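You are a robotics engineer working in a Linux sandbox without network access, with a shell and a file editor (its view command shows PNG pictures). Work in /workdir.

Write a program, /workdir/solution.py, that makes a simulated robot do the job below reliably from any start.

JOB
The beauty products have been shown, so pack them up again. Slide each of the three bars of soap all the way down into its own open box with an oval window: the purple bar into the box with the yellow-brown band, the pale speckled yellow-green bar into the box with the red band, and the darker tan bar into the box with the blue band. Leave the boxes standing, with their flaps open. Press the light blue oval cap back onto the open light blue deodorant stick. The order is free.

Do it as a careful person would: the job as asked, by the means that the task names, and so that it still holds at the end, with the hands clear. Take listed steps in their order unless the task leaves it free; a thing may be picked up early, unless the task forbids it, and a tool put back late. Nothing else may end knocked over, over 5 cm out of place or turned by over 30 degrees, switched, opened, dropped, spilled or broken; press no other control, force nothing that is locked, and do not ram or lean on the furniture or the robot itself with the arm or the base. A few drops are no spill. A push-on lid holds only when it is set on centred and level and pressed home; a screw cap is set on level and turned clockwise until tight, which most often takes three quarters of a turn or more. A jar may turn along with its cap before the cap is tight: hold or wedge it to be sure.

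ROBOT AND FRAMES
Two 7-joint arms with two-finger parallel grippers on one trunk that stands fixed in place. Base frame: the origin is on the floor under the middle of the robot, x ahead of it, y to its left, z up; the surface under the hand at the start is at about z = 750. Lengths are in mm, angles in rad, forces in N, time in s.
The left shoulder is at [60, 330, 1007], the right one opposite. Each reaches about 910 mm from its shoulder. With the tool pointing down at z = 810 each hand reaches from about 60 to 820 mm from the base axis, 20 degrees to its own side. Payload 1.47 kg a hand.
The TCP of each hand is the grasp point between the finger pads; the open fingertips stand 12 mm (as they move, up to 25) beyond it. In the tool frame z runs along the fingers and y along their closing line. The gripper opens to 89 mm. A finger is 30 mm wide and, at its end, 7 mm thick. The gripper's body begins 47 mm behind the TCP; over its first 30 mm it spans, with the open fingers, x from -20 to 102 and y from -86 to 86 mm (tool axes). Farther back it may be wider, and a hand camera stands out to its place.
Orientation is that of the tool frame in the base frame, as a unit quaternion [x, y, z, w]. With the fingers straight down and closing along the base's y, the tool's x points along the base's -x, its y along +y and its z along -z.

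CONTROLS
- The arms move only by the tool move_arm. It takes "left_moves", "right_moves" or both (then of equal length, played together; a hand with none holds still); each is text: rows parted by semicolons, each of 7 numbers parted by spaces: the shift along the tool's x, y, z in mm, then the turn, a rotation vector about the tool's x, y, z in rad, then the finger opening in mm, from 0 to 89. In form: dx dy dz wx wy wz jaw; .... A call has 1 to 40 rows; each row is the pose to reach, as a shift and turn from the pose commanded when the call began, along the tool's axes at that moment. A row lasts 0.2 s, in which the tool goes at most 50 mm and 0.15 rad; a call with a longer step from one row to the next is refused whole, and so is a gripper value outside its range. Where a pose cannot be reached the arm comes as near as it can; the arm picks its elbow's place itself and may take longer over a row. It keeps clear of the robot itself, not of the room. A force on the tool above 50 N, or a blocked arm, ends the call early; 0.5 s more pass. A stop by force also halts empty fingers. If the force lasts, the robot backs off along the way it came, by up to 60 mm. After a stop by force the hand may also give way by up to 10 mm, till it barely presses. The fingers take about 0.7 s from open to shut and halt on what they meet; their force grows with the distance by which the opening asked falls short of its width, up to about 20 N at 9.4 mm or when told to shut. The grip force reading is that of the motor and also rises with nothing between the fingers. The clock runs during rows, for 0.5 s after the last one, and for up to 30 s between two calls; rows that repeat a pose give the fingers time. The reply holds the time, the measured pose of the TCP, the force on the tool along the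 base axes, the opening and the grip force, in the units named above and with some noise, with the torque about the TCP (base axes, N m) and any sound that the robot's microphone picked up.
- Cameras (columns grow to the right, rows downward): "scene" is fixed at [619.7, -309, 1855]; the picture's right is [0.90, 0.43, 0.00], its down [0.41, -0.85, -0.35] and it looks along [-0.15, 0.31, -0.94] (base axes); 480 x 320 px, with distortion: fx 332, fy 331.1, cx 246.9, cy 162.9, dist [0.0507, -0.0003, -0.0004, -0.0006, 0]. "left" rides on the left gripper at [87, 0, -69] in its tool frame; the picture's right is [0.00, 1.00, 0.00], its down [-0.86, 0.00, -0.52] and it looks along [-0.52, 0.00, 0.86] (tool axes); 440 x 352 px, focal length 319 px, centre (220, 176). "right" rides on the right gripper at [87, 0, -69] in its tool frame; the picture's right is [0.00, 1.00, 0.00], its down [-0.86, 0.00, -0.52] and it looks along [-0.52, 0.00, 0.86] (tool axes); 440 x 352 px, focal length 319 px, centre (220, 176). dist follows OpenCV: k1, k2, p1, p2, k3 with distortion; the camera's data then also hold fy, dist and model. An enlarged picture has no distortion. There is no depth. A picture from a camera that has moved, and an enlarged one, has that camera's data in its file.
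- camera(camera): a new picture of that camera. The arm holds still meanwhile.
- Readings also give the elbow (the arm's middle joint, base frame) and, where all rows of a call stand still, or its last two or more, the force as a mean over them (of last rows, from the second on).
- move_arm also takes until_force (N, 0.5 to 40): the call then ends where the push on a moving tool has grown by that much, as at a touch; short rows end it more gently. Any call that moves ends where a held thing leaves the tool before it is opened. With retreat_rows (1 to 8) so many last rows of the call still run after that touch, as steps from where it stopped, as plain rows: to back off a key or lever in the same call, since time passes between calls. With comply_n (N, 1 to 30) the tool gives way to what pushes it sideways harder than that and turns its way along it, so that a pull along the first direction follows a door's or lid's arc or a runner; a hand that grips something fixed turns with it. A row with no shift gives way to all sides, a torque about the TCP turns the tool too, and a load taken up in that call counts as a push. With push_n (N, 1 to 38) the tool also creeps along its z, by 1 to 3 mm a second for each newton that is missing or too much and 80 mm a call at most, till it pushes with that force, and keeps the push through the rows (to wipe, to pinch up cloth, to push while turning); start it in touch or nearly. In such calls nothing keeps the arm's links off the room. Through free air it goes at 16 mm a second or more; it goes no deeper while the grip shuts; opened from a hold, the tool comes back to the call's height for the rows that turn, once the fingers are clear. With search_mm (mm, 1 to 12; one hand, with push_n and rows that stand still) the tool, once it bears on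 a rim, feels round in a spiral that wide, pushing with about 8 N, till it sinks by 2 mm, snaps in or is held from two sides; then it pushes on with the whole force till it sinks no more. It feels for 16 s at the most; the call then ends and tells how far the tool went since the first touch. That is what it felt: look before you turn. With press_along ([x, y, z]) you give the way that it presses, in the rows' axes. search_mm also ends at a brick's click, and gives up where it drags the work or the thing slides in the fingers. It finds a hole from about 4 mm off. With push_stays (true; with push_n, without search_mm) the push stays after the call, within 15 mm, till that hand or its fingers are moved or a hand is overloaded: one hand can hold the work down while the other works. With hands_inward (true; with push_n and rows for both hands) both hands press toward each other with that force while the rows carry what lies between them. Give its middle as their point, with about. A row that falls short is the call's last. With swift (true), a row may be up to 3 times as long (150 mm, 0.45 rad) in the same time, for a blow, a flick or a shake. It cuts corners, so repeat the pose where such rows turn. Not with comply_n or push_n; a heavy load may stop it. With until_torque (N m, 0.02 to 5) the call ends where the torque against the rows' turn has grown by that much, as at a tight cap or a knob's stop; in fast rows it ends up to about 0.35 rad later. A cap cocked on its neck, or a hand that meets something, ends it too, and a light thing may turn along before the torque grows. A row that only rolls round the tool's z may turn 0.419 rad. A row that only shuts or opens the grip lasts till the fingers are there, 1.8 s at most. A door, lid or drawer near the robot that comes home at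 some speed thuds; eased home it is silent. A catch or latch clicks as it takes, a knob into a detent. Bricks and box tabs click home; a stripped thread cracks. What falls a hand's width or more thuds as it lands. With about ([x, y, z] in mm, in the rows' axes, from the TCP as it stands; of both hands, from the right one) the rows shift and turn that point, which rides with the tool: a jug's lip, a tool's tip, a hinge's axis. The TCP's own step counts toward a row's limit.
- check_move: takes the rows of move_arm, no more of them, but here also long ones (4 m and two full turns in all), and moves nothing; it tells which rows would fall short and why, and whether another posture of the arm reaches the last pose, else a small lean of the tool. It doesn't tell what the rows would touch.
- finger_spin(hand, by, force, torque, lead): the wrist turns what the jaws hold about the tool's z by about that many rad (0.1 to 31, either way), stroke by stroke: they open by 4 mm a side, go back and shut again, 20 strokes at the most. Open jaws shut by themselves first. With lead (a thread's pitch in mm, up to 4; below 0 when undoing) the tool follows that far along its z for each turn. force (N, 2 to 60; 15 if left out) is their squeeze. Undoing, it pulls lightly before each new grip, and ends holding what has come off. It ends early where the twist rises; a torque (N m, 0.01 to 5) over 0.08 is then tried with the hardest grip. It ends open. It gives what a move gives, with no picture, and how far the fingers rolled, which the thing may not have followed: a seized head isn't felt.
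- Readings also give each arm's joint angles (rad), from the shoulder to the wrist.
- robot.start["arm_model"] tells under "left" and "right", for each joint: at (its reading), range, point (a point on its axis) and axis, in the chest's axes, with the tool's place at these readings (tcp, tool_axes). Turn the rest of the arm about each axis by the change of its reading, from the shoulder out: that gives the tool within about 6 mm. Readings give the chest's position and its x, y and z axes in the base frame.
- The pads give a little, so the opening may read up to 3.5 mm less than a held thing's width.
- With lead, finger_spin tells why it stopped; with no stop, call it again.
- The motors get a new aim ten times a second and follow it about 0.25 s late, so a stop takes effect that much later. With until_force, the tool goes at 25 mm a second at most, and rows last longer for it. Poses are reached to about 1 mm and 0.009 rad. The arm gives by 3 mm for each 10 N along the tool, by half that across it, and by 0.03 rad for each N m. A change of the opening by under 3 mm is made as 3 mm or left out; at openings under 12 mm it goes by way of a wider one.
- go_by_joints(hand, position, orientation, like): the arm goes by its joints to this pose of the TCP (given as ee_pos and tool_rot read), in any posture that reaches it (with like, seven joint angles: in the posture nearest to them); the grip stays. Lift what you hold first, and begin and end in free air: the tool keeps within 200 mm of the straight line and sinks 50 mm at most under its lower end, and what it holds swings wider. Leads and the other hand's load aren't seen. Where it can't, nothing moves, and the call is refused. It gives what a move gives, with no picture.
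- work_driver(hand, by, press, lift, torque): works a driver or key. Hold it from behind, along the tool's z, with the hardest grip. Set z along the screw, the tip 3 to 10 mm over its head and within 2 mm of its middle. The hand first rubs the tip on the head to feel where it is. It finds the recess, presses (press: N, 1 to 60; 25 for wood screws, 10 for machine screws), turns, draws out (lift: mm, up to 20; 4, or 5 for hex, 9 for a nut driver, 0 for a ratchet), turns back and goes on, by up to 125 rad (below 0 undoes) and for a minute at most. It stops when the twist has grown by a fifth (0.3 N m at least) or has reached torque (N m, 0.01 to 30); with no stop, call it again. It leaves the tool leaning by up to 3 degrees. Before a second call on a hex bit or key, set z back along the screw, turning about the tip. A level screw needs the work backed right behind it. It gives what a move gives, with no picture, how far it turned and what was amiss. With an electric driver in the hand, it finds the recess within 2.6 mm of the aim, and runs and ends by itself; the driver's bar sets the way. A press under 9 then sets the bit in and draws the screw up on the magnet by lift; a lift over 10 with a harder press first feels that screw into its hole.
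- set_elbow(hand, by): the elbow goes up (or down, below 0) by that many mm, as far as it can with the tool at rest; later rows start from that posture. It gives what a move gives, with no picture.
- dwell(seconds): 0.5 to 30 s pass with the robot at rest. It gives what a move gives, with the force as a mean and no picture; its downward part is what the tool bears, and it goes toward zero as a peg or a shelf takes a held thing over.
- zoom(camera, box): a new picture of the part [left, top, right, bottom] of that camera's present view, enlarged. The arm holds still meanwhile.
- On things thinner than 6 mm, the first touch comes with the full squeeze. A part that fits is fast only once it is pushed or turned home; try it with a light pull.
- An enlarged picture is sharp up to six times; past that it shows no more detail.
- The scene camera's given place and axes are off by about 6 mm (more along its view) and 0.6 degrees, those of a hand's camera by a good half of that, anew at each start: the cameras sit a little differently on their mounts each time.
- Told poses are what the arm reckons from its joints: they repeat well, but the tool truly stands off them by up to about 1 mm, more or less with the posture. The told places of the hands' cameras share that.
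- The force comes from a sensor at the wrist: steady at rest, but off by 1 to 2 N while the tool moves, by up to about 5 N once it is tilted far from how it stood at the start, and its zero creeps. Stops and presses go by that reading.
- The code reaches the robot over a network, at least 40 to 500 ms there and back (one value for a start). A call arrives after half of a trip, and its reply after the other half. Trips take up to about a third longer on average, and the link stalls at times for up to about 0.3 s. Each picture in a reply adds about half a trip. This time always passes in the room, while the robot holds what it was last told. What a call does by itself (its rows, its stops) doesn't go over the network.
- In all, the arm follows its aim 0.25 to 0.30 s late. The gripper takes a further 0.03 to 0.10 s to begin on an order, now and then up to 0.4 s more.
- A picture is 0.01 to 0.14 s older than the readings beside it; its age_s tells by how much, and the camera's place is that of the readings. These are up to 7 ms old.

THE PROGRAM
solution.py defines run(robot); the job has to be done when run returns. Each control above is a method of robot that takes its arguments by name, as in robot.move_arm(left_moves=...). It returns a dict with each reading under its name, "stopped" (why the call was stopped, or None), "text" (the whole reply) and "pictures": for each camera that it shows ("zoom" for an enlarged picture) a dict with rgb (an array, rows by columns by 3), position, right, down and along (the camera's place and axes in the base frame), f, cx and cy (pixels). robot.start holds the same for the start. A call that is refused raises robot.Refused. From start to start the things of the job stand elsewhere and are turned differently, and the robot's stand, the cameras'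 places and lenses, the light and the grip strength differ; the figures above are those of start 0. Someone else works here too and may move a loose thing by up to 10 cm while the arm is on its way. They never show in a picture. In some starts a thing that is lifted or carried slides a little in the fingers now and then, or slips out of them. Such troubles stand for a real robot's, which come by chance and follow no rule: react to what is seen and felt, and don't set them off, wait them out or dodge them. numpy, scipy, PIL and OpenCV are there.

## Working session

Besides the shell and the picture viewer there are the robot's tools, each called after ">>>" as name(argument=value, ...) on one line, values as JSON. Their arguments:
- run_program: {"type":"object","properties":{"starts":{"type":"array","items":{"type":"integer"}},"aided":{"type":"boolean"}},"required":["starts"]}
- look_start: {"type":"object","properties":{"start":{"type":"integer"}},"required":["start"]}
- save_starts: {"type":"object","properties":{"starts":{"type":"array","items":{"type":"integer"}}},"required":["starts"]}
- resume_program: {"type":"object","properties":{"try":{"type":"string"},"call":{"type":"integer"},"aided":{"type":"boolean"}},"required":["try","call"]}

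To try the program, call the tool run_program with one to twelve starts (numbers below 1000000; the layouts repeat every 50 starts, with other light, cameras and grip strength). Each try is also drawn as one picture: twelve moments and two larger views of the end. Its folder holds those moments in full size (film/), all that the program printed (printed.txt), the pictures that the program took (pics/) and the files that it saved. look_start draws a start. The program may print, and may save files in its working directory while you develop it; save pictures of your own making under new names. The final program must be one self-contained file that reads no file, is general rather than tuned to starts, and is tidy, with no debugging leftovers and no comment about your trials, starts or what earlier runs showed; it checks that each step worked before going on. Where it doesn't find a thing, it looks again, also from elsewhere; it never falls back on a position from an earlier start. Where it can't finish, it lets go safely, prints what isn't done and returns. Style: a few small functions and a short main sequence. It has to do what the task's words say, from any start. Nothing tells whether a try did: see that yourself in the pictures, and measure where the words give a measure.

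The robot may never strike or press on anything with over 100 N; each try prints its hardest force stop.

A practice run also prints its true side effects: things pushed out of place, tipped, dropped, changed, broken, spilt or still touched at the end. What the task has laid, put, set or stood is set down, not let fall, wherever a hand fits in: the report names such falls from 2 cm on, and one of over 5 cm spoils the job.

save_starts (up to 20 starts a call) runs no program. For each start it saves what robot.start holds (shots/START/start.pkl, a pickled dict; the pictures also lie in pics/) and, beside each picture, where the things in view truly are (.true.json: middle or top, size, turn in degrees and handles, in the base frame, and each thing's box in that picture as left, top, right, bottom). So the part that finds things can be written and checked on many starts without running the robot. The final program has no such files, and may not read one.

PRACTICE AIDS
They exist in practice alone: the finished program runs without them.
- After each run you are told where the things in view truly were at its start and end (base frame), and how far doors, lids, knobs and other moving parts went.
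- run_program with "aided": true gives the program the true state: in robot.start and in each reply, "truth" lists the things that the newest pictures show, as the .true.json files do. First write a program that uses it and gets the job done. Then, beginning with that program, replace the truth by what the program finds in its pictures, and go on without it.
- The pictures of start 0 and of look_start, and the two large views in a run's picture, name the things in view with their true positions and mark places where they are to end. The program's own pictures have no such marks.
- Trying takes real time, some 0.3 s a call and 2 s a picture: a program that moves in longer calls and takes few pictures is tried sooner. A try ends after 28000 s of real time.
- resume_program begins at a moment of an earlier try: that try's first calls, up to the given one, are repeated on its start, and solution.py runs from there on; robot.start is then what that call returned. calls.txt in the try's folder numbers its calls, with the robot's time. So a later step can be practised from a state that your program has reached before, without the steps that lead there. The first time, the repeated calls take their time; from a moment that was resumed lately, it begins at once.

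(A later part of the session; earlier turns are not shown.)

>>> run_program(starts=[6132,7018,6068,6062,6077,6052,6084,6090,1061,4066], aided=true)

```text
start 6132: the program ran to its end; ended at 429 s after 228 calls; force stops 0; side effects: none; picture: runs/044_start6132/film.png
truly, at the start (base frame, mm): lavender soap middle [350.0, -257.0, 778.0], turned 104.0 degrees; lavender soap box top [542.0, -53.0, 752.0], turned -91.0 degrees; mint soap middle [418.0, -430.0, 778.0], turned 28.0 degrees; mint soap box top [758.0, 25.0, 752.0], turned 135.0 degrees; oatmeal soap middle [376.0, -71.0, 778.0], turned -97.0 degrees; oatmeal soap box top [440.0, 99.0, 752.0], turned -27.0 degrees; deodorant stick middle [593.0, 184.0, 802.0], turned 81.0 degrees; oatmeal soap box flap middle [454.0, 127.0, 823.0], turned to 160.0 degrees (shut 0.0, open 160.0); oatmeal soap box middle [440.0, 99.0, 783.0], turned -27.0 degrees; deodorant cap middle [520.0, 190.0, 767.0], turned -90.0 degrees; body butter jar lid middle [667.0, 260.0, 808.0], turned -76.0 degrees; lavender soap box flap middle [573.0, -54.0, 823.0], turned to 160.0 degrees (shut 0.0, open 160.0); perfume vial middle [571.0, -257.0, 758.0], turned -93.0 degrees; body butter jar middle [667.0, 260.0, 780.0], turned -76.0 degrees; perfume sample box flap middle [573.0, -311.0, 759.0], turned to 0.0 degrees (shut 0.0, open 160.0); lavender soap box middle [542.0, -53.0, 783.0], turned -91.0 degrees
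truly, at the end (base frame, mm): lavender soap middle [535.0, -54.0, 780.0], turned 88.0 degrees; mint soap middle [756.0, 22.0, 780.0], turned 139.0 degrees; oatmeal soap middle [440.0, 98.0, 780.0], turned -27.0 degrees; oatmeal soap box top [440.0, 99.0, 752.0], turned -27.0 degrees; deodorant stick middle [594.0, 184.0, 802.0], turned 81.0 degrees
truly, parts that move: oatmeal soap box flap turns from 0 (shut) to 160 (open) degrees: 160 at the start, 160 to 160 on the way, 160 at the end; lavender soap box flap turns from 0 (shut) to 160 (open) degrees: 160 at the start, 160 to 160 on the way, 160 at the end; perfume sample box flap turns from 0 (shut) to 160 (open) degrees: 0 at the start, 0 to 0 on the way, 0 at the end; yellow cage hook turns from 0 (shut) to 80 (open) degrees: -0 at the start, -0 to -0 on the way, -0 at the end; yellow cage lid turns from 0 (shut) to 105 (open) degrees: -0 at the start, -0 to -0 on the way, -0 at the end; mint soap box flap turns from 0 (shut) to 160 (open) degrees: 160 at the start, 160 to 160 on the way, 160 at the end; face oil box flap turns from 0 (shut) to 160 (open) degrees: -0 at the start, -0 to -0 on the way, -0 at the end; mirror head turns from 0 (shut) to 35 (open) degrees: 0 at the start, 0 to 0 on the way, 0 at the end
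ok ok ok ok cpu 108

start 7018: the program ran to its end; ended at 1539 s after 811 calls; force stops 0; side effects: none; picture: runs/044_start7018/film.png
truly, at the start (base frame, mm): lavender soap middle [411.0, -132.0, 778.0], turned -120.0 degrees; lavender soap box top [539.0, -46.0, 752.0], turned -93.0 degrees; mint soap middle [336.0, -21.0, 778.0], turned 133.0 degrees; mint soap box top [885.0, -41.0, 752.0], turned -41.0 degrees; oatmeal soap middle [409.0, 337.0, 778.0], turned -62.0 degrees; oatmeal soap box top [486.0, 104.0, 752.0], turned -158.0 degrees; deodorant stick middle [781.0, 39.0, 802.0], turned -62.0 degrees; oatmeal soap box flap middle [498.0, 75.0, 823.0], turned to 160.0 degrees (shut 0.0, open 160.0); oatmeal soap box middle [486.0, 104.0, 783.0], turned -158.0 degrees; deodorant cap middle [570.0, 240.0, 767.0], turned -90.0 degrees; lavender soap box flap middle [570.0, -48.0, 823.0], turned to 160.0 degrees (shut 0.0, open 160.0); lavender soap box middle [539.0, -46.0, 783.0], turned -93.0 degrees; body butter jar lid middle [717.0, 310.0, 808.0], turned -76.0 degrees; perfume vial middle [621.0, -207.0, 758.0], turned -93.0 degrees; perfume sample box flap middle [623.0, -261.0, 759.0], turned to 0.0 degrees (shut 0.0, open 160.0); body butter jar middle [717.0, 310.0, 780.0], turned -76.0 degrees
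truly, at the end (base frame, mm): lavender soap middle [538.0, -45.0, 780.0], turned -93.0 degrees; mint soap middle [408.0, -59.0, 778.0], turned 90.0 degrees; mint soap box top [885.0, -41.0, 752.0], turned -41.0 degrees; oatmeal soap middle [489.0, 108.0, 780.0], turned 20.0 degrees; deodorant stick middle [782.0, 38.0, 802.0], turned -62.0 degrees
truly, parts that move: oatmeal soap box flap turns from 0 (shut) to 160 (open) degrees: 160 at the start, 160 to 160 on the way, 160 at the end; lavender soap box flap turns from 0 (shut) to 160 (open) degrees: 160 at the start, 160 to 160 on the way, 160 at the end; perfume sample box flap turns from 0 (shut) to 160 (open) degrees: 0 at the start, 0 to 0 on the way, 0 at the end; yellow cage hook turns from 0 (shut) to 80 (open) degrees: -0 at the start, -0 to -0 on the way, -0 at the end; yellow cage lid turns from 0 (shut) to 105 (open) degrees: -0 at the start, -0 to -0 on the way, -0 at the end; face sponge box flap turns from 0 (shut) to 160 (open) degrees: -0 at the start, -0 to -0 on the way, -0 at the end; face oil box flap turns from 0 (shut) to 160 (open) degrees: -0 at the start, -0 to -0 on the way, -0 at the end; black cage lid turns from 0 (shut) to 105 (open) degrees: -0 at the start, -0 to -0 on the way, -0 at the end
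103 the purple soap has slipped out of the fingers
196 the purple soap has slipped out of the fingers
255 the purple soap has slipped out of the fingers
370 the speckled soap has slipped out of the fingers
447 the speckled soap caught on the red box
451 the speckled soap would not go to the red box in this grip
456 the speckled soap has slipped out of the fingers
542 the speckled soap caught on the red box
546 the speckled soap would not go to the red box in this grip
590 the speckled soap has slipped out of the fingers
649 the speckled soap caught on the red box
653 the speckled soap would not go to the red box in this grip
695 the speckled soap has slipped out of the fingers
745 the speckled soap has slipped out of the fingers
802 not done: the speckled soap is not home at the red box
ok BAD[408.0, -59.0, 778.0] ok ok cpu 262

start 6068: the program ran to its end; ended at 1368 s after 739 calls; force stops 0; side effects: none; picture: runs/044_start6068/film.png
truly, at the start (base frame, mm): lavender soap middle [411.0, -132.0, 778.0], turned -120.0 degrees; lavender soap box top [539.0, -46.0, 752.0], turned -93.0 degrees; mint soap middle [336.0, -21.0, 778.0], turned 133.0 degrees; mint soap box top [885.0, -41.0, 752.0], turned -41.0 degrees; oatmeal soap middle [409.0, 337.0, 778.0], turned -62.0 degrees; oatmeal soap box top [486.0, 104.0, 752.0], turned -158.0 degrees; deodorant stick middle [781.0, 39.0, 802.0], turned -62.0 degrees; oatmeal soap box flap middle [498.0, 75.0, 823.0], turned to 160.0 degrees (shut 0.0, open 160.0); lavender soap box flap middle [570.0, -48.0, 823.0], turned to 160.0 degrees (shut 0.0, open 160.0); oatmeal soap box middle [486.0, 104.0, 783.0], turned -158.0 degrees; lavender soap box middle [539.0, -46.0, 783.0],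 turned -93.0 degrees; deodorant cap middle [570.0, 240.0, 767.0], turned -90.0 degrees; perfume vial middle [621.0, -207.0, 758.0], turned -93.0 degrees; body butter jar lid middle [717.0, 310.0, 808.0], turned -76.0 degrees; perfume sample box flap middle [623.0, -261.0, 759.0], turned to 0.0 degrees (shut 0.0, open 160.0); body butter jar middle [717.0, 310.0, 780.0], turned -76.0 degrees
truly, at the end (base frame, mm): lavender soap middle [538.0, -47.0, 780.0], turned -93.0 degrees; mint soap middle [408.0, -12.0, 778.0], turned -180.0 degrees; mint soap box top [885.0, -41.0, 752.0], turned -41.0 degrees; oatmeal soap middle [486.0, 104.0, 780.0], turned 21.0 degrees; deodorant stick middle [781.0, 39.0, 802.0], turned -62.0 degrees
truly, parts that move: oatmeal soap box flap turns from 0 (shut) to 160 (open) degrees: 160 at the start, 160 to 160 on the way, 160 at the end; lavender soap box flap turns from 0 (shut) to 160 (open) degrees: 160 at the start, 160 to 160 on the way, 160 at the end; perfume sample box flap turns from 0 (shut) to 160 (open) degrees: 0 at the start, 0 to 0 on the way, 0 at the end; yellow cage hook turns from 0 (shut) to 80 (open) degrees: -0 at the start, -0 to -0 on the way, -0 at the end; yellow cage lid turns from 0 (shut) to 105 (open) degrees: -0 at the start, -0 to -0 on the way, -0 at the end; face sponge box flap turns from 0 (shut) to 160 (open) degrees: -0 at the start, -0 to -0 on the way, -0 at the end; face oil box flap turns from 0 (shut) to 160 (open) degrees: -0 at the start, -0 to -0 on the way, -0 at the end; black cage lid turns from 0 (shut) to 105 (open) degrees: -0 at the start, -0 to -0 on the way, -0 at the end
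107 the purple soap has slipped out of the fingers
174 the tan soap has slipped out of the fingers
326 the speckled soap has slipped out of the fingers
371 the speckled soap has slipped out of the fingers
433 the speckled soap has slipped out of the fingers
479 the speckled soap has slipped out of the fingers
557 the speckled soap has slipped out of the fingers
610 the speckled soap has slipped out of the fingers
660 the speckled soap has slipped out of the fingers
738 not done: the speckled soap is not home at the red box
ok BAD[408.0, -12.0, 778.0] ok ok cpu 293

start 6062: the program ran to its end; ended at 801 s after 415 calls; force stops 0; side effects: none; picture: runs/044_start6062/film.png
truly, at the start (base frame, mm): lavender soap middle [473.0, 87.0, 778.0], turned -129.0 degrees; lavender soap box top [690.0, -129.0, 752.0], turned -7.0 degrees; mint soap middle [356.0, -253.0, 778.0], turned 171.0 degrees; mint soap box top [516.0, -125.0, 752.0], turned -35.0 degrees; oatmeal soap middle [289.0, -13.0, 778.0], turned -20.0 degrees; oatmeal soap box top [671.0, 97.0, 752.0], turned 97.0 degrees; deodorant stick middle [901.0, 194.0, 802.0], turned 38.0 degrees; mint soap box flap middle [534.0, -100.0, 823.0], turned to 160.0 degrees (shut 0.0, open 160.0); mint soap box middle [516.0, -125.0, 783.0], turned -35.0 degrees; perfume vial middle [571.0, -257.0, 758.0], turned -93.0 degrees; perfume sample box flap middle [573.0, -311.0, 759.0], turned to 0.0 degrees (shut 0.0, open 160.0); perfume cap middle [615.0, -259.0, 758.0], turned -93.0 degrees; citrus perfume spray head middle [618.0, -259.0, 758.0], slid to -0.0 (shut 0.0, open 2.0); perfume sample box middle [613.0, -313.0, 759.0], turned 87.0 degrees; yellow cage hook middle [556.0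, -444.0, 813.0], turned to -0.0 degrees (shut 0.0, open 80.0); perfume vial middle [574.0, -370.0, 758.0], turned -95.0 degrees
truly, at the end (base frame, mm): lavender soap middle [689.0, -130.0, 780.0], turned 173.0 degrees; mint soap middle [515.0, -124.0, 780.0], turned 145.0 degrees; oatmeal soap middle [672.0, 97.0, 780.0], turned -83.0 degrees; deodorant stick middle [900.0, 194.0, 802.0], turned 40.0 degrees
truly, parts that move: mint soap box flap turns from 0 (shut) to 160 (open) degrees: 160 at the start, 160 to 160 on the way, 160 at the end; perfume sample box flap turns from 0 (shut) to 160 (open) degrees: 0 at the start, 0 to 0 on the way, 0 at the end; citrus perfume spray head slides from 0 (shut) to 2 (open) mm: -0 at the start, -0 to -0 on the way, -0 at the end; yellow cage hook turns from 0 (shut) to 80 (open) degrees: -0 at the start, -0 to -0 on the way, -0 at the end; face sponge box flap turns from 0 (shut) to 160 (open) degrees: -0 at the start, -0 to -0 on the way, -0 at the end; yellow cage lid turns from 0 (shut) to 105 (open) degrees: -0 at the start, -0 to -0 on the way, -0 at the end; oatmeal soap box flap turns from 0 (shut) to 160 (open) degrees: 160 at the start, 160 to 160 on the way, 160 at the end; black cage lid turns from 0 (shut) to 105 (open) degrees: -0 at the start, -0 to -0 on the way, -0 at the end
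152 the speckled soap has slipped out of the fingers
232 the tan soap has slipped out of the fingers
279 the tan soap has slipped out of the fingers
ok ok ok ok cpu 180

start 6077: the program ran to its end; ended at 575 s after 310 calls; force stops 0; side effects: none; picture: runs/044_start6077/film.png
truly, at the start (base frame, mm): lavender soap middle [480.0, 191.0, 778.0], turned 79.0 degrees; lavender soap box top [570.0, -204.0, 752.0], turned -3.0 degrees; mint soap middle [356.0, -387.0, 778.0], turned -121.0 degrees; mint soap box top [759.0, -40.0, 752.0], turned -118.0 degrees; oatmeal soap middle [358.0, 279.0, 778.0], turned -23.0 degrees; oatmeal soap box top [631.0, 92.0, 752.0], turned -56.0 degrees; deodorant stick middle [925.0, 231.0, 802.0], turned 145.0 degrees; deodorant cap middle [570.0, 190.0, 767.0], turned -90.0 degrees; oatmeal soap box flap middle [657.0, 109.0, 823.0], turned to 160.0 degrees (shut 0.0, open 160.0); body butter jar lid middle [717.0, 260.0, 808.0], turned -76.0 degrees; oatmeal soap box middle [631.0, 92.0, 783.0], turned -56.0 degrees; lavender soap box flap middle [572.0, -173.0, 823.0], turned to 160.0 degrees (shut 0.0, open 160.0); body butter jar middle [717.0, 260.0, 780.0], turned -76.0 degrees; lavender soap box middle [570.0, -204.0, 783.0], turned -3.0 degrees; foundation cap middle [837.0, 239.0, 820.0], turned -82.0 degrees; primer tube middle [838.0, 281.0, 804.0], turned 101.0 degrees
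truly, at the end (base frame, mm): lavender soap middle [570.0, -206.0, 780.0], turned -3.0 degrees; mint soap middle [759.0, -39.0, 780.0], turned 63.0 degrees; oatmeal soap middle [630.0, 92.0, 780.0], turned -55.0 degrees; oatmeal soap box top [629.0, 92.0, 752.0], turned -55.0 degrees; deodorant stick middle [926.0, 230.0, 802.0], turned 144.0 degrees
truly, parts that move: oatmeal soap box flap turns from 0 (shut) to 160 (open) degrees: 160 at the start, 160 to 160 on the way, 160 at the end; lavender soap box flap turns from 0 (shut) to 160 (open) degrees: 160 at the start, 160 to 160 on the way, 160 at the end; yellow cage hook turns from 0 (shut) to 80 (open) degrees: -0 at the start, -0 to -0 on the way, -0 at the end; mint soap box flap turns from 0 (shut) to 160 (open) degrees: 160 at the start, 160 to 160 on the way, 160 at the end; face oil box flap turns from 0 (shut) to 160 (open) degrees: -0 at the start, -0 to -0 on the way, -0 at the end; mirror head turns from 0 (shut) to 35 (open) degrees: 0 at the start, 0 to 0 on the way, 0 at the end; face sponge box flap turns from 0 (shut) to 160 (open) degrees: -0 at the start, -0 to -0 on the way, -0 at the end; yellow cage lid turns from 0 (shut) to 105 (open) degrees: -0 at the start, -0 to -0 on the way, -0 at the end
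104 the tan soap has slipped out of the fingers
ok ok ok ok cpu 129

start 6052: the program ran to its end; ended at 447 s after 224 calls; force stops 0; side effects: none; picture: runs/044_start6052/film.png
truly, at the start (base frame, mm): lavender soap middle [259.0, -61.0, 778.0], turned -104.0 degrees; lavender soap box top [715.0, -34.0, 752.0], turned 169.0 degrees; mint soap middle [333.0, -90.0, 778.0], turned 99.0 degrees; mint soap box top [596.0, -175.0, 752.0], turned 136.0 degrees; oatmeal soap middle [470.0, -91.0, 778.0], turned 107.0 degrees; oatmeal soap box top [526.0, 90.0, 752.0], turned -80.0 degrees; deodorant stick middle [778.0, -91.0, 802.0], turned -6.0 degrees; oatmeal soap box flap middle [557.0, 95.0, 823.0], turned to 160.0 degrees (shut 0.0, open 160.0); mint soap box flap middle [574.0, -197.0, 823.0], turned to 160.0 degrees (shut 0.0, open 160.0); deodorant cap middle [520.0, 190.0, 767.0], turned -90.0 degrees; oatmeal soap box middle [526.0, 90.0, 783.0], turned -80.0 degrees; perfume vial middle [571.0, -257.0, 758.0], turned -93.0 degrees; mint soap box middle [596.0, -175.0, 783.0], turned 136.0 degrees; perfume sample box flap middle [573.0, -311.0, 759.0], turned to 0.0 degrees (shut 0.0, open 160.0); yellow cage hook middle [556.0, -444.0, 813.0], turned to -0.0 degrees (shut 0.0, open 80.0); body butter jar lid middle [667.0, 260.0, 808.0], turned -76.0 degrees
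truly, at the end (base frame, mm): lavender soap middle [714.0, -35.0, 780.0], turned 170.0 degrees; mint soap middle [598.0, -174.0, 780.0], turned 136.0 degrees; oatmeal soap middle [523.0, 88.0, 780.0], turned 100.0 degrees; oatmeal soap box top [524.0, 90.0, 752.0], turned -80.0 degrees; deodorant stick middle [778.0, -91.0, 802.0], turned -6.0 degrees
truly, parts that move: oatmeal soap box flap turns from 0 (shut) to 160 (open) degrees: 160 at the start, 160 to 160 on the way, 160 at the end; mint soap box flap turns from 0 (shut) to 160 (open) degrees: 160 at the start, 160 to 160 on the way, 160 at the end; perfume sample box flap turns from 0 (shut) to 160 (open) degrees: 0 at the start, 0 to 0 on the way, 0 at the end; yellow cage hook turns from 0 (shut) to 80 (open) degrees: -0 at the start, -0 to -0 on the way, -0 at the end; yellow cage lid turns from 0 (shut) to 105 (open) degrees: -0 at the start, -0 to -0 on the way, -0 at the end; black cage lid turns from 0 (shut) to 105 (open) degrees: -0 at the start, -0 to -0 on the way, -0 at the end; lavender soap box flap turns from 0 (shut) to 160 (open) degrees: 160 at the start, 160 to 160 on the way, 160 at the end; face oil box flap turns from 0 (shut) to 160 (open) degrees: -0 at the start, -0 to -0 on the way, -0 at the end
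ok ok ok ok cpu 108

start 6084: the program ran to its end; ended at 503 s after 276 calls; force stops 0; side effects: none; picture: runs/044_start6084/film.png
truly, at the start (base frame, mm): lavender soap middle [829.0, 356.0, 778.0], turned 144.0 degrees; lavender soap box top [627.0, 351.0, 752.0], turned -70.0 degrees; mint soap middle [920.0, 531.0, 778.0], turned 157.0 degrees; mint soap box top [773.0, 644.0, 752.0], turned -69.0 degrees; oatmeal soap middle [810.0, 82.0, 778.0], turned 81.0 degrees; oatmeal soap box top [575.0, 250.0, 752.0], turned 143.0 degrees; deodorant stick middle [228.0, 245.0, 802.0], turned 150.0 degrees; foundation cap middle [463.0, 111.0, 820.0], turned 99.0 degrees; primer tube middle [462.0, 69.0, 804.0], turned -79.0 degrees; lipstick cap middle [418.0, 14.0, 797.0], turned 93.0 degrees; body butter jar lid middle [583.0, 90.0, 808.0], turned 104.0 degrees; oil dropper middle [450.0, 191.0, 802.0], turned 104.0 degrees; foundation bottle middle [463.0, 111.0, 788.0], turned 99.0 degrees; face oil box flap middle [422.0, 229.0, 844.0], turned to -0.0 degrees (shut 0.0, open 160.0); lipstick middle [418.0, 14.0, 781.0], turned 93.0 degrees; primer cap middle [463.0, 69.0, 762.0], turned -79.0 degrees
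truly, at the end (base frame, mm): lavender soap middle [627.0, 350.0, 780.0], turned 110.0 degrees; lavender soap box top [628.0, 349.0, 752.0], turned -71.0 degrees; mint soap middle [771.0, 645.0, 780.0], turned 111.0 degrees; oatmeal soap middle [576.0, 251.0, 780.0], turned 143.0 degrees; deodorant stick middle [227.0, 247.0, 802.0], turned 151.0 degrees; mirror head middle [465.0, -420.0, 950.0], turned to 0.0 degrees (shut 0.0, open 35.0); face sponge box flap middle [515.0, 597.0, 854.0], turned to -0.0 degrees (shut 0.0, open 160.0); silk hydrangea bunch middle [517.0, 868.0, 876.0], turned 90.0 degrees; diffuser gift box flap middle [295.0, 851.0, 881.0], turned to -0.0 degrees (shut 0.0, open 160.0); face sponge box middle [518.0, 598.0, 809.0], turned 100.0 degrees
truly, parts that move: face oil box flap turns from 0 (shut) to 160 (open) degrees: -0 at the start, -0 to -0 on the way, -0 at the end; face sponge box flap turns from 0 (shut) to 160 (open) degrees: -0 at the start, -0 to -0 on the way, -0 at the end; zip case lid turns from 0 (shut) to 115 (open) degrees: -0 at the start, -0 to -0 on the way, -0 at the end; small roller stone turns from 0 (shut) to 360 (open) degrees: 1.3 at the start, 1.3 to 1.3 on the way, 1.3 at the end; oatmeal soap box flap turns from 0 (shut) to 160 (open) degrees: 160 at the start, 160 to 160 on the way, 160 at the end; lavender soap box flap turns from 0 (shut) to 160 (open) degrees: 160 at the start, 160 to 160 on the way, 160 at the end; diffuser gift box flap turns from 0 (shut) to 160 (open) degrees: -0 at the start, -0 to -0 on the way, -0 at the end; mirror head turns from 0 (shut) to 35 (open) degrees: 0 at the start, 0 to 0 on the way, 0 at the end
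ok ok ok ok cpu 109

start 6090: the program ran to its end; ended at 719 s after 418 calls; force stops 0; side effects: none; picture: runs/044_start6090/film.png
truly, at the start (base frame, mm): lavender soap middle [289.0, -180.0, 778.0], turned 88.0 degrees; lavender soap box top [518.0, 95.0, 752.0], turned 151.0 degrees; mint soap middle [430.0, -224.0, 778.0], turned 90.0 degrees; oatmeal soap middle [429.0, 284.0, 778.0], turned -110.0 degrees; deodorant stick middle [716.0, -37.0, 802.0], turned 19.0 degrees; oatmeal soap box flap middle [536.0, 236.0, 823.0], turned to 160.0 degrees (shut 0.0, open 160.0); deodorant cap middle [520.0, 240.0, 767.0], turned -90.0 degrees; oatmeal soap box middle [567.0, 236.0, 783.0], turned 90.0 degrees; lavender soap box flap middle [503.0, 68.0, 823.0], turned to 160.0 degrees (shut 0.0, open 160.0); lavender soap box middle [518.0, 95.0, 783.0], turned 151.0 degrees; body butter jar lid middle [667.0, 310.0, 808.0], turned -76.0 degrees; body butter jar middle [667.0, 310.0, 780.0], turned -76.0 degrees; perfume vial middle [571.0, -207.0, 758.0], turned -93.0 degrees; perfume sample box flap middle [573.0, -261.0, 759.0], turned to 0.0 degrees (shut 0.0, open 160.0); perfume cap middle [615.0, -209.0, 758.0], turned -93.0 degrees; yellow cage hook middle [556.0, -394.0, 813.0], turned to -0.0 degrees (shut 0.0, open 80.0)
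truly, at the end (base frame, mm): lavender soap middle [517.0, 95.0, 780.0], turned 154.0 degrees; lavender soap box top [518.0, 95.0, 752.0], turned 153.0 degrees; mint soap middle [783.0, 41.0, 780.0], turned 130.0 degrees; oatmeal soap middle [568.0, 237.0, 780.0], turned 90.0 degrees; deodorant stick middle [717.0, -37.0, 802.0], turned 19.0 degrees
truly, parts that move: oatmeal soap box flap turns from 0 (shut) to 160 (open) degrees: 160 at the start, 160 to 160 on the way, 160 at the end; lavender soap box flap turns from 0 (shut) to 160 (open) degrees: 160 at the start, 160 to 160 on the way, 160 at the end; perfume sample box flap turns from 0 (shut) to 160 (open) degrees: 0 at the start, 0 to 0 on the way, 0 at the end; yellow cage hook turns from 0 (shut) to 80 (open) degrees: -0 at the start, -0 to -0 on the way, -0 at the end; yellow cage lid turns from 0 (shut) to 105 (open) degrees: -0 at the start, -0 to -0 on the way, -0 at the end; face oil box flap turns from 0 (shut) to 160 (open) degrees: -0 at the start, -0 to -0 on the way, -0 at the end; mint soap box flap turns from 0 (shut) to 160 (open) degrees: 160 at the start, 159.8 to 160 on the way, 159.8 at the end; face sponge box flap turns from 0 (shut) to 160 (open) degrees: -0 at the start, -0 to -0 on the way, -0 at the end
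ok ok ok ok cpu 174

start 1061: the program ran to its end; ended at 944 s after 513 calls; force stops 0; side effects: none; picture: runs/044_start1061/film.png
truly, at the start (base frame, mm): lavender soap middle [423.0, 78.0, 778.0], turned -121.0 degrees; lavender soap box top [622.0, 56.0, 752.0], turned -82.0 degrees; mint soap middle [305.0, -361.0, 778.0], turned -82.0 degrees; mint soap box top [746.0, 33.0, 752.0], turned -54.0 degrees; oatmeal soap middle [468.0, 188.0, 778.0], turned 135.0 degrees; oatmeal soap box top [520.0, 39.0, 752.0], turned 81.0 degrees; deodorant stick middle [788.0, -50.0, 802.0], turned 12.0 degrees; oatmeal soap box flap middle [489.0, 44.0, 823.0], turned to 160.0 degrees (shut 0.0, open 160.0); deodorant cap middle [570.0, 190.0, 767.0], turned -90.0 degrees; oatmeal soap box middle [520.0, 39.0, 783.0], turned 81.0 degrees; perfume vial middle [621.0, -257.0, 758.0], turned -93.0 degrees; lavender soap box flap middle [653.0, 60.0, 823.0], turned to 160.0 degrees (shut 0.0, open 160.0); lavender soap box middle [622.0, 56.0, 783.0], turned -82.0 degrees; perfume sample box flap middle [623.0, -311.0, 759.0], turned to 0.0 degrees (shut 0.0, open 160.0); perfume cap middle [665.0, -259.0, 758.0], turned -93.0 degrees; perfume sample box middle [663.0, -313.0, 759.0], turned 87.0 degrees
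truly, at the end (base frame, mm): lavender soap middle [623.0, 55.0, 780.0], turned -84.0 degrees; mint soap middle [744.0, 30.0, 780.0], turned -54.0 degrees; mint soap box top [744.0, 32.0, 752.0], turned -55.0 degrees; oatmeal soap middle [522.0, 37.0, 780.0], turned 81.0 degrees; oatmeal soap box top [522.0, 39.0, 752.0], turned 81.0 degrees; deodorant stick middle [788.0, -50.0, 802.0], turned 12.0 degrees
truly, parts that move: oatmeal soap box flap turns from 0 (shut) to 160 (open) degrees: 160 at the start, 160 to 160 on the way, 160 at the end; lavender soap box flap turns from 0 (shut) to 160 (open) degrees: 160 at the start, 160 to 160 on the way, 160 at the end; perfume sample box flap turns from 0 (shut) to 160 (open) degrees: 0 at the start, 0 to 0 on the way, 0 at the end; yellow cage lid turns from 0 (shut) to 105 (open) degrees: -0 at the start, -0 to -0 on the way, -0 at the end; mint soap box flap turns from 0 (shut) to 160 (open) degrees: 160 at the start, 159.5 to 160 on the way, 159.7 at the end; face oil box flap turns from 0 (shut) to 160 (open) degrees: -0 at the start, -0 to -0 on the way, -0 at the end; mirror head turns from 0 (shut) to 35 (open) degrees: 0 at the start, 0 to 0 on the way, 0 at the end; face sponge box flap turns from 0 (shut) to 160 (open) degrees: -0 at the start, -0 to -0 on the way, -0 at the end
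142 the cap has slipped out of the fingers
196 the purple soap has slipped out of the fingers
285 the speckled soap has slipped out of the fingers
333 the speckled soap has slipped out of the fingers
410 the fingers met something on their way to the cap
423 the fingers met something on their way to the cap
430 the fingers met something on their way to the cap
443 the fingers met something on their way to the cap
451 the fingers met something on their way to the cap
459 the fingers met something on their way to the cap
466 the fingers met something on their way to the cap
475 the fingers met something on their way to the cap
488 the fingers met something on their way to the cap
501 the fingers met something on their way to the cap
508 the fingers met something on their way to the cap
512 not done: the cap is not home at the stick
ok ok ok BAD[569.0, 57.0, 767.0] cpu 238

start 4066: the program ran to its end; ended at 503 s after 255 calls; force stops 0; side effects: none; picture: runs/044_start4066/film.png
truly, at the start (base frame, mm): lavender soap middle [411.0, -91.0, 778.0], turned -122.0 degrees; lavender soap box top [725.0, -58.0, 752.0], turned 54.0 degrees; mint soap middle [329.0, -265.0, 778.0], turned -73.0 degrees; mint soap box top [479.0, -290.0, 752.0], turned -84.0 degrees; oatmeal soap middle [431.0, 132.0, 778.0], turned 130.0 degrees; oatmeal soap box top [492.0, -100.0, 752.0], turned -113.0 degrees; deodorant stick middle [814.0, -17.0, 802.0], turned 148.0 degrees; mint soap box flap middle [510.0, -287.0, 823.0], turned to 160.0 degrees (shut 0.0, open 160.0); deodorant cap middle [520.0, 190.0, 767.0], turned -90.0 degrees; mint soap box middle [479.0, -290.0, 783.0], turned -84.0 degrees; oatmeal soap box flap middle [520.0, -112.0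, 823.0], turned to 160.0 degrees (shut 0.0, open 160.0); yellow cage hook middle [556.0, -444.0, 813.0], turned to -0.0 degrees (shut 0.0, open 80.0); yellow cage lid middle [595.0, -448.0, 835.0], turned to -0.0 degrees (shut 0.0, open 105.0); perfume vial middle [571.0, -257.0, 758.0], turned -93.0 degrees; perfume sample box flap middle [573.0, -311.0, 759.0], turned to 0.0 degrees (shut 0.0, open 160.0); perfume vial middle [574.0, -370.0, 758.0], turned -95.0 degrees
truly, at the end (base frame, mm): lavender soap middle [718.0, -48.0, 780.0], turned -118.0 degrees; mint soap middle [480.0, -290.0, 780.0], turned -83.0 degrees; oatmeal soap middle [491.0, -100.0, 780.0], turned 67.0 degrees; deodorant stick middle [816.0, -18.0, 802.0], turned 147.0 degrees
truly, parts that move: mint soap box flap turns from 0 (shut) to 160 (open) degrees: 160 at the start, 160 to 160 on the way, 160 at the end; oatmeal soap box flap turns from 0 (shut) to 160 (open) degrees: 160 at the start, 160 to 160 on the way, 160 at the end; yellow cage hook turns from 0 (shut) to 80 (open) degrees: -0 at the start, -0 to -0 on the way, -0 at the end; yellow cage lid turns from 0 (shut) to 105 (open) degrees: -0 at the start, -0 to -0 on the way, -0 at the end; perfume sample box flap turns from 0 (shut) to 160 (open) degrees: 0 at the start, 0 to 0 on the way, 0 at the end; lavender soap box flap turns from 0 (shut) to 160 (open) degrees: 160 at the start, 159.4 to 160 on the way, 159.5 at the end; face oil box flap turns from 0 (shut) to 160 (open) degrees: -0 at the start, -0 to -0 on the way, -0 at the end; mirror head turns from 0 (shut) to 35 (open) degrees: 0 at the start, 0 to 0 on the way, 0 at the end
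ok ok ok ok cpu 111
```

```bash
cd /workdir; python tools/summ.py 044_start6068 | cut -c1-200 | tail -90
```

```text
044_start6068 t1368 ferr 104.3 .14/.9 -.18/.95 .57/.91 .29/1.01 -.03/1.0 .02/1.01 .01/1.01 .33/1.0 -.04/1.0 .33/.99 -.04/1.0 .02/1.01  low 0.84@33 WRONG(red box vs deodorant stick [104.3 -77.5 -18.4] 
 92 pur:rT0(0.0+0.1) !107 
 162 tan:lT0(0.1+0.1) !174 
 223 pur:lT0(0.0+0.1) e[0.6 -0.1 -0.5] in1 p[-0.4] 
 251 tan:lT15(0.1+0.1) e[0.4 -0.4 -0.8] in0 p[0.] 
 282 cap:lT30(0.5+0.4) e[-0.1 -1. -1.3] in0 psnap p[-0.2] 
 313 spe:lT30>408,-108(1.8+0.2) !326 
 360 spe:lT0>408,-108(0.0+0.0) !371 
 404 spe:lT15>360,-60(0.0+0.1) 
 422 spe:lT55(0.9+10.1) !433 
 468 spe:lT55(1.4+10.6) !479 
 513 spe:rT0>360,-60(0.0+0.0) 
 533 spe:rT0>360,-60(0.0+0.0) 
 548 spe:rT0>360,-60(0.0+0.0) !557 
 595 spe:lT15>408,-60(0.1+0.0) slid@609 !610 
 645 spe:rT0>408,-108(0.1+0.1) !660 
 696 spe:rT15>408,-12(0.2+0.1) 
 719 spe:rT15>408,-12(0.1+0.1) !738
```

```bash
cd /workdir; python tools/summ.py 044_start1061 | cut -c1-200 | tail -50; cat tools/summ.py; cat tools/slips.py
```

```text
044_start1061 t944 ferr 3.1 .16/.95 -.17/.96 .55/.88 .31/1.01 .02/1.01 -.05/1.0 .26/1.0 -.05/.99  low 
 95 tan:lT0(0.0+0.1) e[-0.5 1.2 -0.9] in1 p[-0.1] 
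 124 cap:rT30(0.2+0.1) DROP@140 !142 
 179 pur:rT30(0.2+0.5) DROP@194 !196 
 241 pur:lT0(0.1+0.3) slid@255 e[0.9 0.4 -0.7] in0 p[-0.2] 
 271 spe:lT55(0.8+1.0) DROP@283 !285 
 317 spe:lT30(0.1+0.1) !333 
 366 spe:lT15(0.1+0.4) held0.73@385 e[0.5 1.6 -0.6] in1 p[0.2] 
 398 cap:rT30s(21.7+0.6) !410 
 410 cap:lE0s>408,-108(21.0+0.8) !423 
 423 cap:lE15s>408,-108(21.8+0.8) !430 
 430 cap:rE15s>408,-60(21.5+0.9) !443 
 443 cap:rE0s>552,-108(21.3+0.9) !451 
 451 cap:rE15s>408,-60(21.5+1.4) !459 
 459 cap:rE0s>552,-108(21.3+0.9) !466 
 466 cap:rT30s(23.0+1.1) !475 
 475 cap:lE0s>408,-108(21.4+1.3) !488 
 488 cap:rE15s>408,-60(21.9+0.9) !501 
 501 cap:rE0s>552,-108(21.7+1.4) !508 !512
"""python tools/summ.py 018 : compact summary of runs"""
import sys,glob,re,numpy as np
num=lambda s:np.array([float(x) for x in s.split()])
for d in sorted(glob.glob('/workdir/runs/%s*'%sys.argv[1])):
    out=[]; tints=[]; held=loc=None; ferr=[]; low=[]
    for l in open(d+'/dbg.txt'):
        w=l.split(); k=w[3] if len(w)>3 else ''; v=re.findall(r'\[([^\]]*)\]',l)
        try:
            if k=='tint': tints.append((w[4],w[-3],w[-1]))
            elif k=='found' and 'vs' in l:
                ferr.append(np.abs(num(v[-1])).max()); n={'purple':'lavender','speckled':'mint','tan':'oatmeal','yellow-brown':'lavender','red':'mint','blue':'oatmeal'}.get(w[4],'deodorant')
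                if 'vs '+n not in l or ferr[-1]>4: out.append('WRONG(%s)'%' '.join(w[4:]))
            elif k=='plan': out.append('\n  %s %s'%(w[0],w[4]))
            elif k=='held':
                if 'vs' in l: held=num(v[-1])
                if float(w[4])<.8: out.append('held%s@%s'%(w[4],w[0]))
            elif k=='slid': out.append('slid@'+w[0]); held=num(v[-1]) if v else held
            elif k=='located' and v: loc=num(v[-1])
            elif k in('locate','check'):
                s=float(w[w.index('seen')-1])
                if s<(.85 if k=='locate' else .6): out.append('%s%.2f@%s'%(k,s,w[0]))
            elif k=='inspect':
                s=float(w[w.index('seen')-1])
                if s<.85: low.append('%.2f@%s'%(s,w[0]))
            elif k=='inside': out.append('e%s in%.0f'%('' if held is None else np.round(held-np.r_[loc[:2],0],1),num(v[0])[0]))
            elif k=='press': out.append('p%s%s'%(np.round(num(v[0]),1) if v[0].strip() else '','snap' if 'snap' in l else ''))
            elif k=='refused': out.append('ref@'+w[0])
            elif k in('DROP','MOVED'): out.append(k+'@'+w[0])
            elif k=='SAY': out.append('!'+w[0])
        except Exception as e: out.append('?'+k)
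    T=[]; 
    for n,t,s in tints:
        if n in('yellow-brown','purple'): T.append(t+'/'+s+' ')
    print(d.split('/')[-1],w[1],'ferr %.1f'%max(ferr or [0]),''.join(T).replace('0.','.'),'low',*low[:8],re.sub(r'\[ ','[',re.sub(' +',' ',' '.join(out))))
"""where natural slips happened"""
import sys,glob,pickle,numpy as np,re
for d in sorted(glob.glob('/workdir/runs/%s*'%sys.argv[1])):
    try: L=pickle.load(open(d+'/log.pkl','rb'))
    except Exception: continue
    for l in open(d+'/dbg.txt'):
        if 'slipped out' in l:
            n=int(l.split()[0]); name,a,r=L[n]; side=a.get('hand') or ('left' if 'left_moves' in a else 'right')
            j=max(i for i in range(n) if L[i][0]=='move_arm' and str(L[i][1].get(side+'_moves','')).count(';')==0 and L[i][2][side+'_gripper_width']>20 and L[i][2][side+'_grasp_force']>8 and L[i-1][2].get(side+'_grasp_force',9)<5)
            g=L[j][2]; item=' '.join(l.split()[5:7]); key={'tan soap':'oatmeal soap','purple soap':'lavender soap','speckled soap':'mint soap'}.get(item,'deodorant cap')
            after=next((t for _,_,q in L[n+1:] for t in q.get('truth',[]) if t['name']==key and 'centre' in t),None)
            print(d[-13:],item,name[:4],'dt %.1f'%(r['clock']-g['clock']),'moved',np.round(np.subtract(r[side+'_ee_pos'],g[side+'_ee_pos'])),str(r['stopped'])[:30],'land',after and (np.round(np.subtract(after['centre'],r[side+'_ee_pos'])[:2]),after['centre'][2],after['tilt']))
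```

```bash
cd /workdir; grep -E " (found|inspect|tint|calibrate|SAY|plan|refused) " runs/044_start6068/dbg.txt | head -70 | cut -c1-190; python tools/slips.py 044_start6068 | cut -c1-200
```

```text
29 t60 cpu21 inspect r thing 0 0.96 seen 1.00 [-2.71 -3.68 -1.86  0.55  0.32  0.06]  vs lavender soap box [-1.2  0.6 -1.2] dyaw 0.2 tilt 0
33 t69 cpu23 inspect r thing 0 0.84 seen 1.00 [ 2.22  0.21 -1.82 -0.07 -0.12  0.07]  vs lavender soap box [-0.8 -1.4 -1.2] dyaw 0.3 tilt 0
34 t69 cpu23 tint yellow-brown box 0.14 -2.1 0.9
34 t69 cpu23 tint red box 0.14 2.8 0.77
34 t69 cpu23 tint blue box 0.14 -2.1 0.9
40 t82 cpu25 inspect l thing 4 0.99 seen 1.00 [-6.95 -7.37 -7.44  0.27  0.53 -0.25]  vs oatmeal soap box [ 4.5  5.4 -6.8] dyaw -0.1 tilt 0
43 t88 cpu29 inspect l thing 4 0.92 seen 1.00 [ 8.85 -1.71 -5.89 -0.25 -0.11 -0.03]  vs oatmeal soap box [-3.9  3.5 -5.2] dyaw -0.2 tilt 0
44 t88 cpu29 tint yellow-brown box -0.18 -7.0 0.95
44 t88 cpu29 tint red box -0.18 -1.5 0.81
44 t88 cpu29 tint blue box -0.18 -7.0 0.95
47 t96 cpu31 inspect l thing 9 0.92 seen 1.00 [-0.49  0.1  -8.04  0.06  2.93  0.53]  vs deodorant stick [106.8 -73.8 -26.4] dyaw 21.8 tilt 0
51 t101 cpu33 inspect l thing 9 0.91 seen 1.00 [ 9.05 -2.15 -9.54  0.55  1.1  -0.81]  vs deodorant stick [111.3 -80.8 -27.9] dyaw 21.0 tilt 0
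52 t101 cpu33 tint yellow-brown box 0.57 -10.5 0.91
52 t101 cpu33 tint red box 0.57 -7.3 0.97
52 t101 cpu33 tint blue box 0.57 -10.5 0.91
52 t101 cpu33 calibrate left [ 1.07  1.41 -7.05  0.1   0.45 -0.04]
52 t101 cpu33 calibrate right [-0.73 -0.62 -2.05  0.02  0.09  0.07]
52 t101 cpu33 found yellow-brown box  vs lavender soap box [-0.3 -1.   0.6] dyaw 0.2 tilt 0
52 t101 cpu33 found blue box  vs oatmeal soap box [1.1 1.6 0.6] dyaw 0.1 tilt 0
52 t101 cpu33 found red box  vs deodorant stick [104.3 -77.5 -18.4] dyaw 21.3 tilt 0
55 t114 cpu37 inspect l thing 1 0.99 seen 1.00 [ 2.03 -1.4  -0.76 -0.25  0.3   0.4 ]  vs deodorant stick [ 0.6  1.5 -0.3] dyaw -0.0 tilt 0
59 t119 cpu38 inspect l thing 1 0.96 seen 1.00 [-0.57  0.05 -1.38 -0.05  0.48  0.54]  vs deodorant stick [ 0.9  1.2 -0.9] dyaw 0.5 tilt 0
60 t119 cpu38 tint stick -0.11 20 0.98
60 t119 cpu38 calibrate left [ 1.29  0.85 -7.54  0.03  0.43 -0.01]
60 t119 cpu38 calibrate right [-0.73 -0.62 -2.05  0.02  0.09  0.07]
60 t119 cpu38 found stick  vs deodorant stick [0.9 1.1 0.5] dyaw 0.2 tilt 0
65 t132 cpu42 inspect r thing 3 1.01 seen 1.00 [-0.99 -0.21 -0.22 -0.12  0.35  0.29]  vs lavender soap [ 0.6 -1.4 -0.1] dyaw 0.6 tilt 0
68 t137 cpu43 inspect r thing 3 1.01 seen 1.00 [ 1.24  0.55 -0.17  0.15  0.22 -0.24]  vs lavender soap [ 0.8 -0.1 -0. ] dyaw 0.4 tilt 0
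69 t137 cpu43 tint purple soap 0.29 -0.4 1.01
69 t137 cpu43 tint speckled soap 0.29 8.3 1.01
69 t137 cpu43 tint tan soap 0.29 -0.4 1.01
75 t148 cpu43 inspect l thing 6 0.99 seen 1.00 [ 2.73 -0.23 -5.56  0.67 -1.91  0.04]  vs mint soap [-0.3  2.7 -5.4] dyaw 0.8 tilt 0
78 t151 cpu44 inspect l thing 6 1.00 seen 1.00 [ -3.95  -4.94 -10.9    2.15  -0.05  -0.19]  vs mint soap [  5.9   4.4 -10.8] dyaw 0.6 tilt 0
79 t151 cpu44 tint purple soap -0.03 -9.2 1.0
79 t151 cpu44 tint speckled soap -0.03 0.2 1.01
79 t151 cpu44 tint tan soap -0.03 -9.2 1.0
82 t157 cpu44 inspect l thing 1 1.01 seen 1.00 [ 0.33 -0.74  0.23 -0.32  0.06  0.09]  vs oatmeal soap [0.7 1.3 0.4] dyaw -0.2 tilt 0
85 t162 cpu45 inspect l thing 1 1.01 seen 1.00 [-0.    1.39  0.52  0.1  -0.02 -0.01]  vs oatmeal soap [-0.3  0.7  0.7] dyaw -0.2 tilt 0
86 t162 cpu45 tint purple soap 0.02 0.3 1.01
86 t162 cpu45 tint speckled soap 0.02 9.3 1.0
86 t162 cpu45 tint tan soap 0.02 0.3 1.01
86 t162 cpu45 calibrate left [ 1.2   1.09 -7.26  0.03  0.42  0.01]
86 t162 cpu45 calibrate right [-0.94 -0.54 -2.22  0.03  0.07  0.2 ]
86 t162 cpu45 found purple soap  vs lavender soap [ 0.4 -0.8  0.1] dyaw 0.4 tilt 0
86 t162 cpu45 found speckled soap  vs mint soap [1.5 0.6 0.1] dyaw 0.6 tilt 0
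86 t162 cpu45 found tan soap  vs oatmeal soap [0.3 1.2 0.1] dyaw -0.3 tilt 0
88 t169 cpu49 inspect l thing 3 1.01 seen 1.00 [ 2.57  0.29 -4.3   0.35 -0.77  0.01]  vs deodorant cap [-0.2  3.6 -4.5] dyaw 0.4 tilt 0
91 t173 cpu49 inspect l thing 3 1.01 seen 1.00 [-4.21  0.83 -3.65  0.28  0.46 -0.28]  vs deodorant cap [-1.  -0.3 -3.9] dyaw 0.1 tilt 0
92 t173 cpu50 tint cap -0.17 -4.3 1.01
92 t173 cpu50 calibrate left [ 1.3   1.44 -7.62  0.07  0.42 -0.  ]
92 t173 cpu50 calibrate right [-0.94 -0.54 -2.22  0.03  0.07  0.2 ]
92 t173 cpu50 found cap  vs deodorant cap [-0.6  1.7 -0.2] dyaw 0.3 tilt 0
92 t173 cpu72 plan pur:rT0(0.0+0.1)
103 t213 cpu72 calibrate right [-1.88 -0.57 -2.2   0.03  0.18  0.21]
107 t220 cpu72 SAY the purple soap has slipped out of the fingers
139 t277 cpu86 inspect l thing 5 1.01 seen 1.00 [ 3.43 -1.33  0.85 -0.4   0.16  0.34]  vs oatmeal soap [1.2 1.4 1. ] dyaw -0.1 tilt 0
142 t282 cpu86 inspect l thing 5 1.00 seen 1.00 [ 0.92  1.41  1.89 -0.11  1.47 -0.16]  vs oatmeal soap [-0.7  2.2  2. ] dyaw -0.3 tilt 0
143 t282 cpu86 tint purple soap 0.01 0.8 1.01
143 t282 cpu86 tint speckled soap 0.01 7.3 1.0
143 t282 cpu86 tint tan soap 0.01 0.8 1.01
147 t290 cpu87 inspect r thing 8 1.00 seen 1.00 [-0.88  1.23 -1.03 -0.43  0.09 -0.14]  vs lavender soap [-0.2 -1.1 -0.9] dyaw 0.6 tilt 0
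150 t294 cpu87 inspect r thing 8 1.01 seen 1.00 [ 0.21 -0.41  0.35 -0.02  0.51 -0.14]  vs lavender soap [ 0.5 -0.8  0.5] dyaw 0.4 tilt 0
151 t294 cpu87 tint purple soap 0.33 -0.6 1.0
151 t294 cpu87 tint speckled soap 0.33 8.1 1.0
151 t294 cpu87 tint tan soap 0.33 -0.6 1.0
158 t307 cpu88 inspect l thing 7 0.99 seen 1.00 [ 4.72 -2.17 -6.52  0.69 -1.36  0.19]  vs mint soap [-0.5  3.4 -6.4] dyaw 0.8 tilt 0
161 t312 cpu88 inspect l thing 7 1.00 seen 1.00 [ -5.49   4.84 -10.69  -2.15  -0.11  -0.34]  vs mint soap [ -1.7  -4.5 -10.6] dyaw 0.5 tilt 0
162 t312 cpu88 tint purple soap -0.04 -9.4 1.0
162 t312 cpu88 tint speckled soap -0.04 -0.2 1.01
162 t312 cpu88 tint tan soap -0.04 -9.4 1.0
044_start6068 purple soap go_b dt 6.3 moved [ 52.  67. 135.] stopped (right hand): the held land (array([-1., -2.]), 778.0, 0)
044_start6068 tan soap go_b dt 5.2 moved [ 15. -28. 157.] stopped (left hand): the held  land (array([-8., 14.]), 778.0, 0)
044_start6068 speckled soap go_b dt 6.9 moved [ 19. -21. 138.] stopped (left hand): the held  land (array([ 1., -0.]), 778.0, 0)
044_start6068 speckled soap go_b dt 4.8 moved [ -0.   1. 136.] stopped (left hand): the held  land (array([-1.,  0.]), 778.0, 0)
044_start6068 speckled soap move dt 3.1 moved [ 1.  1. 42.] stopped in row 5 (left hand):  land (array([  0., -37.]), 778.0, 0)
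044_start6068 speckled soap move dt 4.0 moved [ -1.   0. 135.] stopped in row 3 (left hand):  land (array([  0., -37.]), 778.0, 0)
044_start6068 speckled soap move dt 2.1 moved [-1. -1. 43.] stopped in row 5 (right hand): land (array([ 0., -1.]), 778.0, 0)
044_start6068 speckled soap move dt 11.8 moved [54.  0. 38.] stopped in row 11 (left hand): land (array([-7.,  5.]), 778.0, 0)
044_start6068 speckled soap move dt 4.8 moved [  0.  -1. 135.] stopped in row 3 (right hand): land (array([1., 3.]), 778.0, 0)
```

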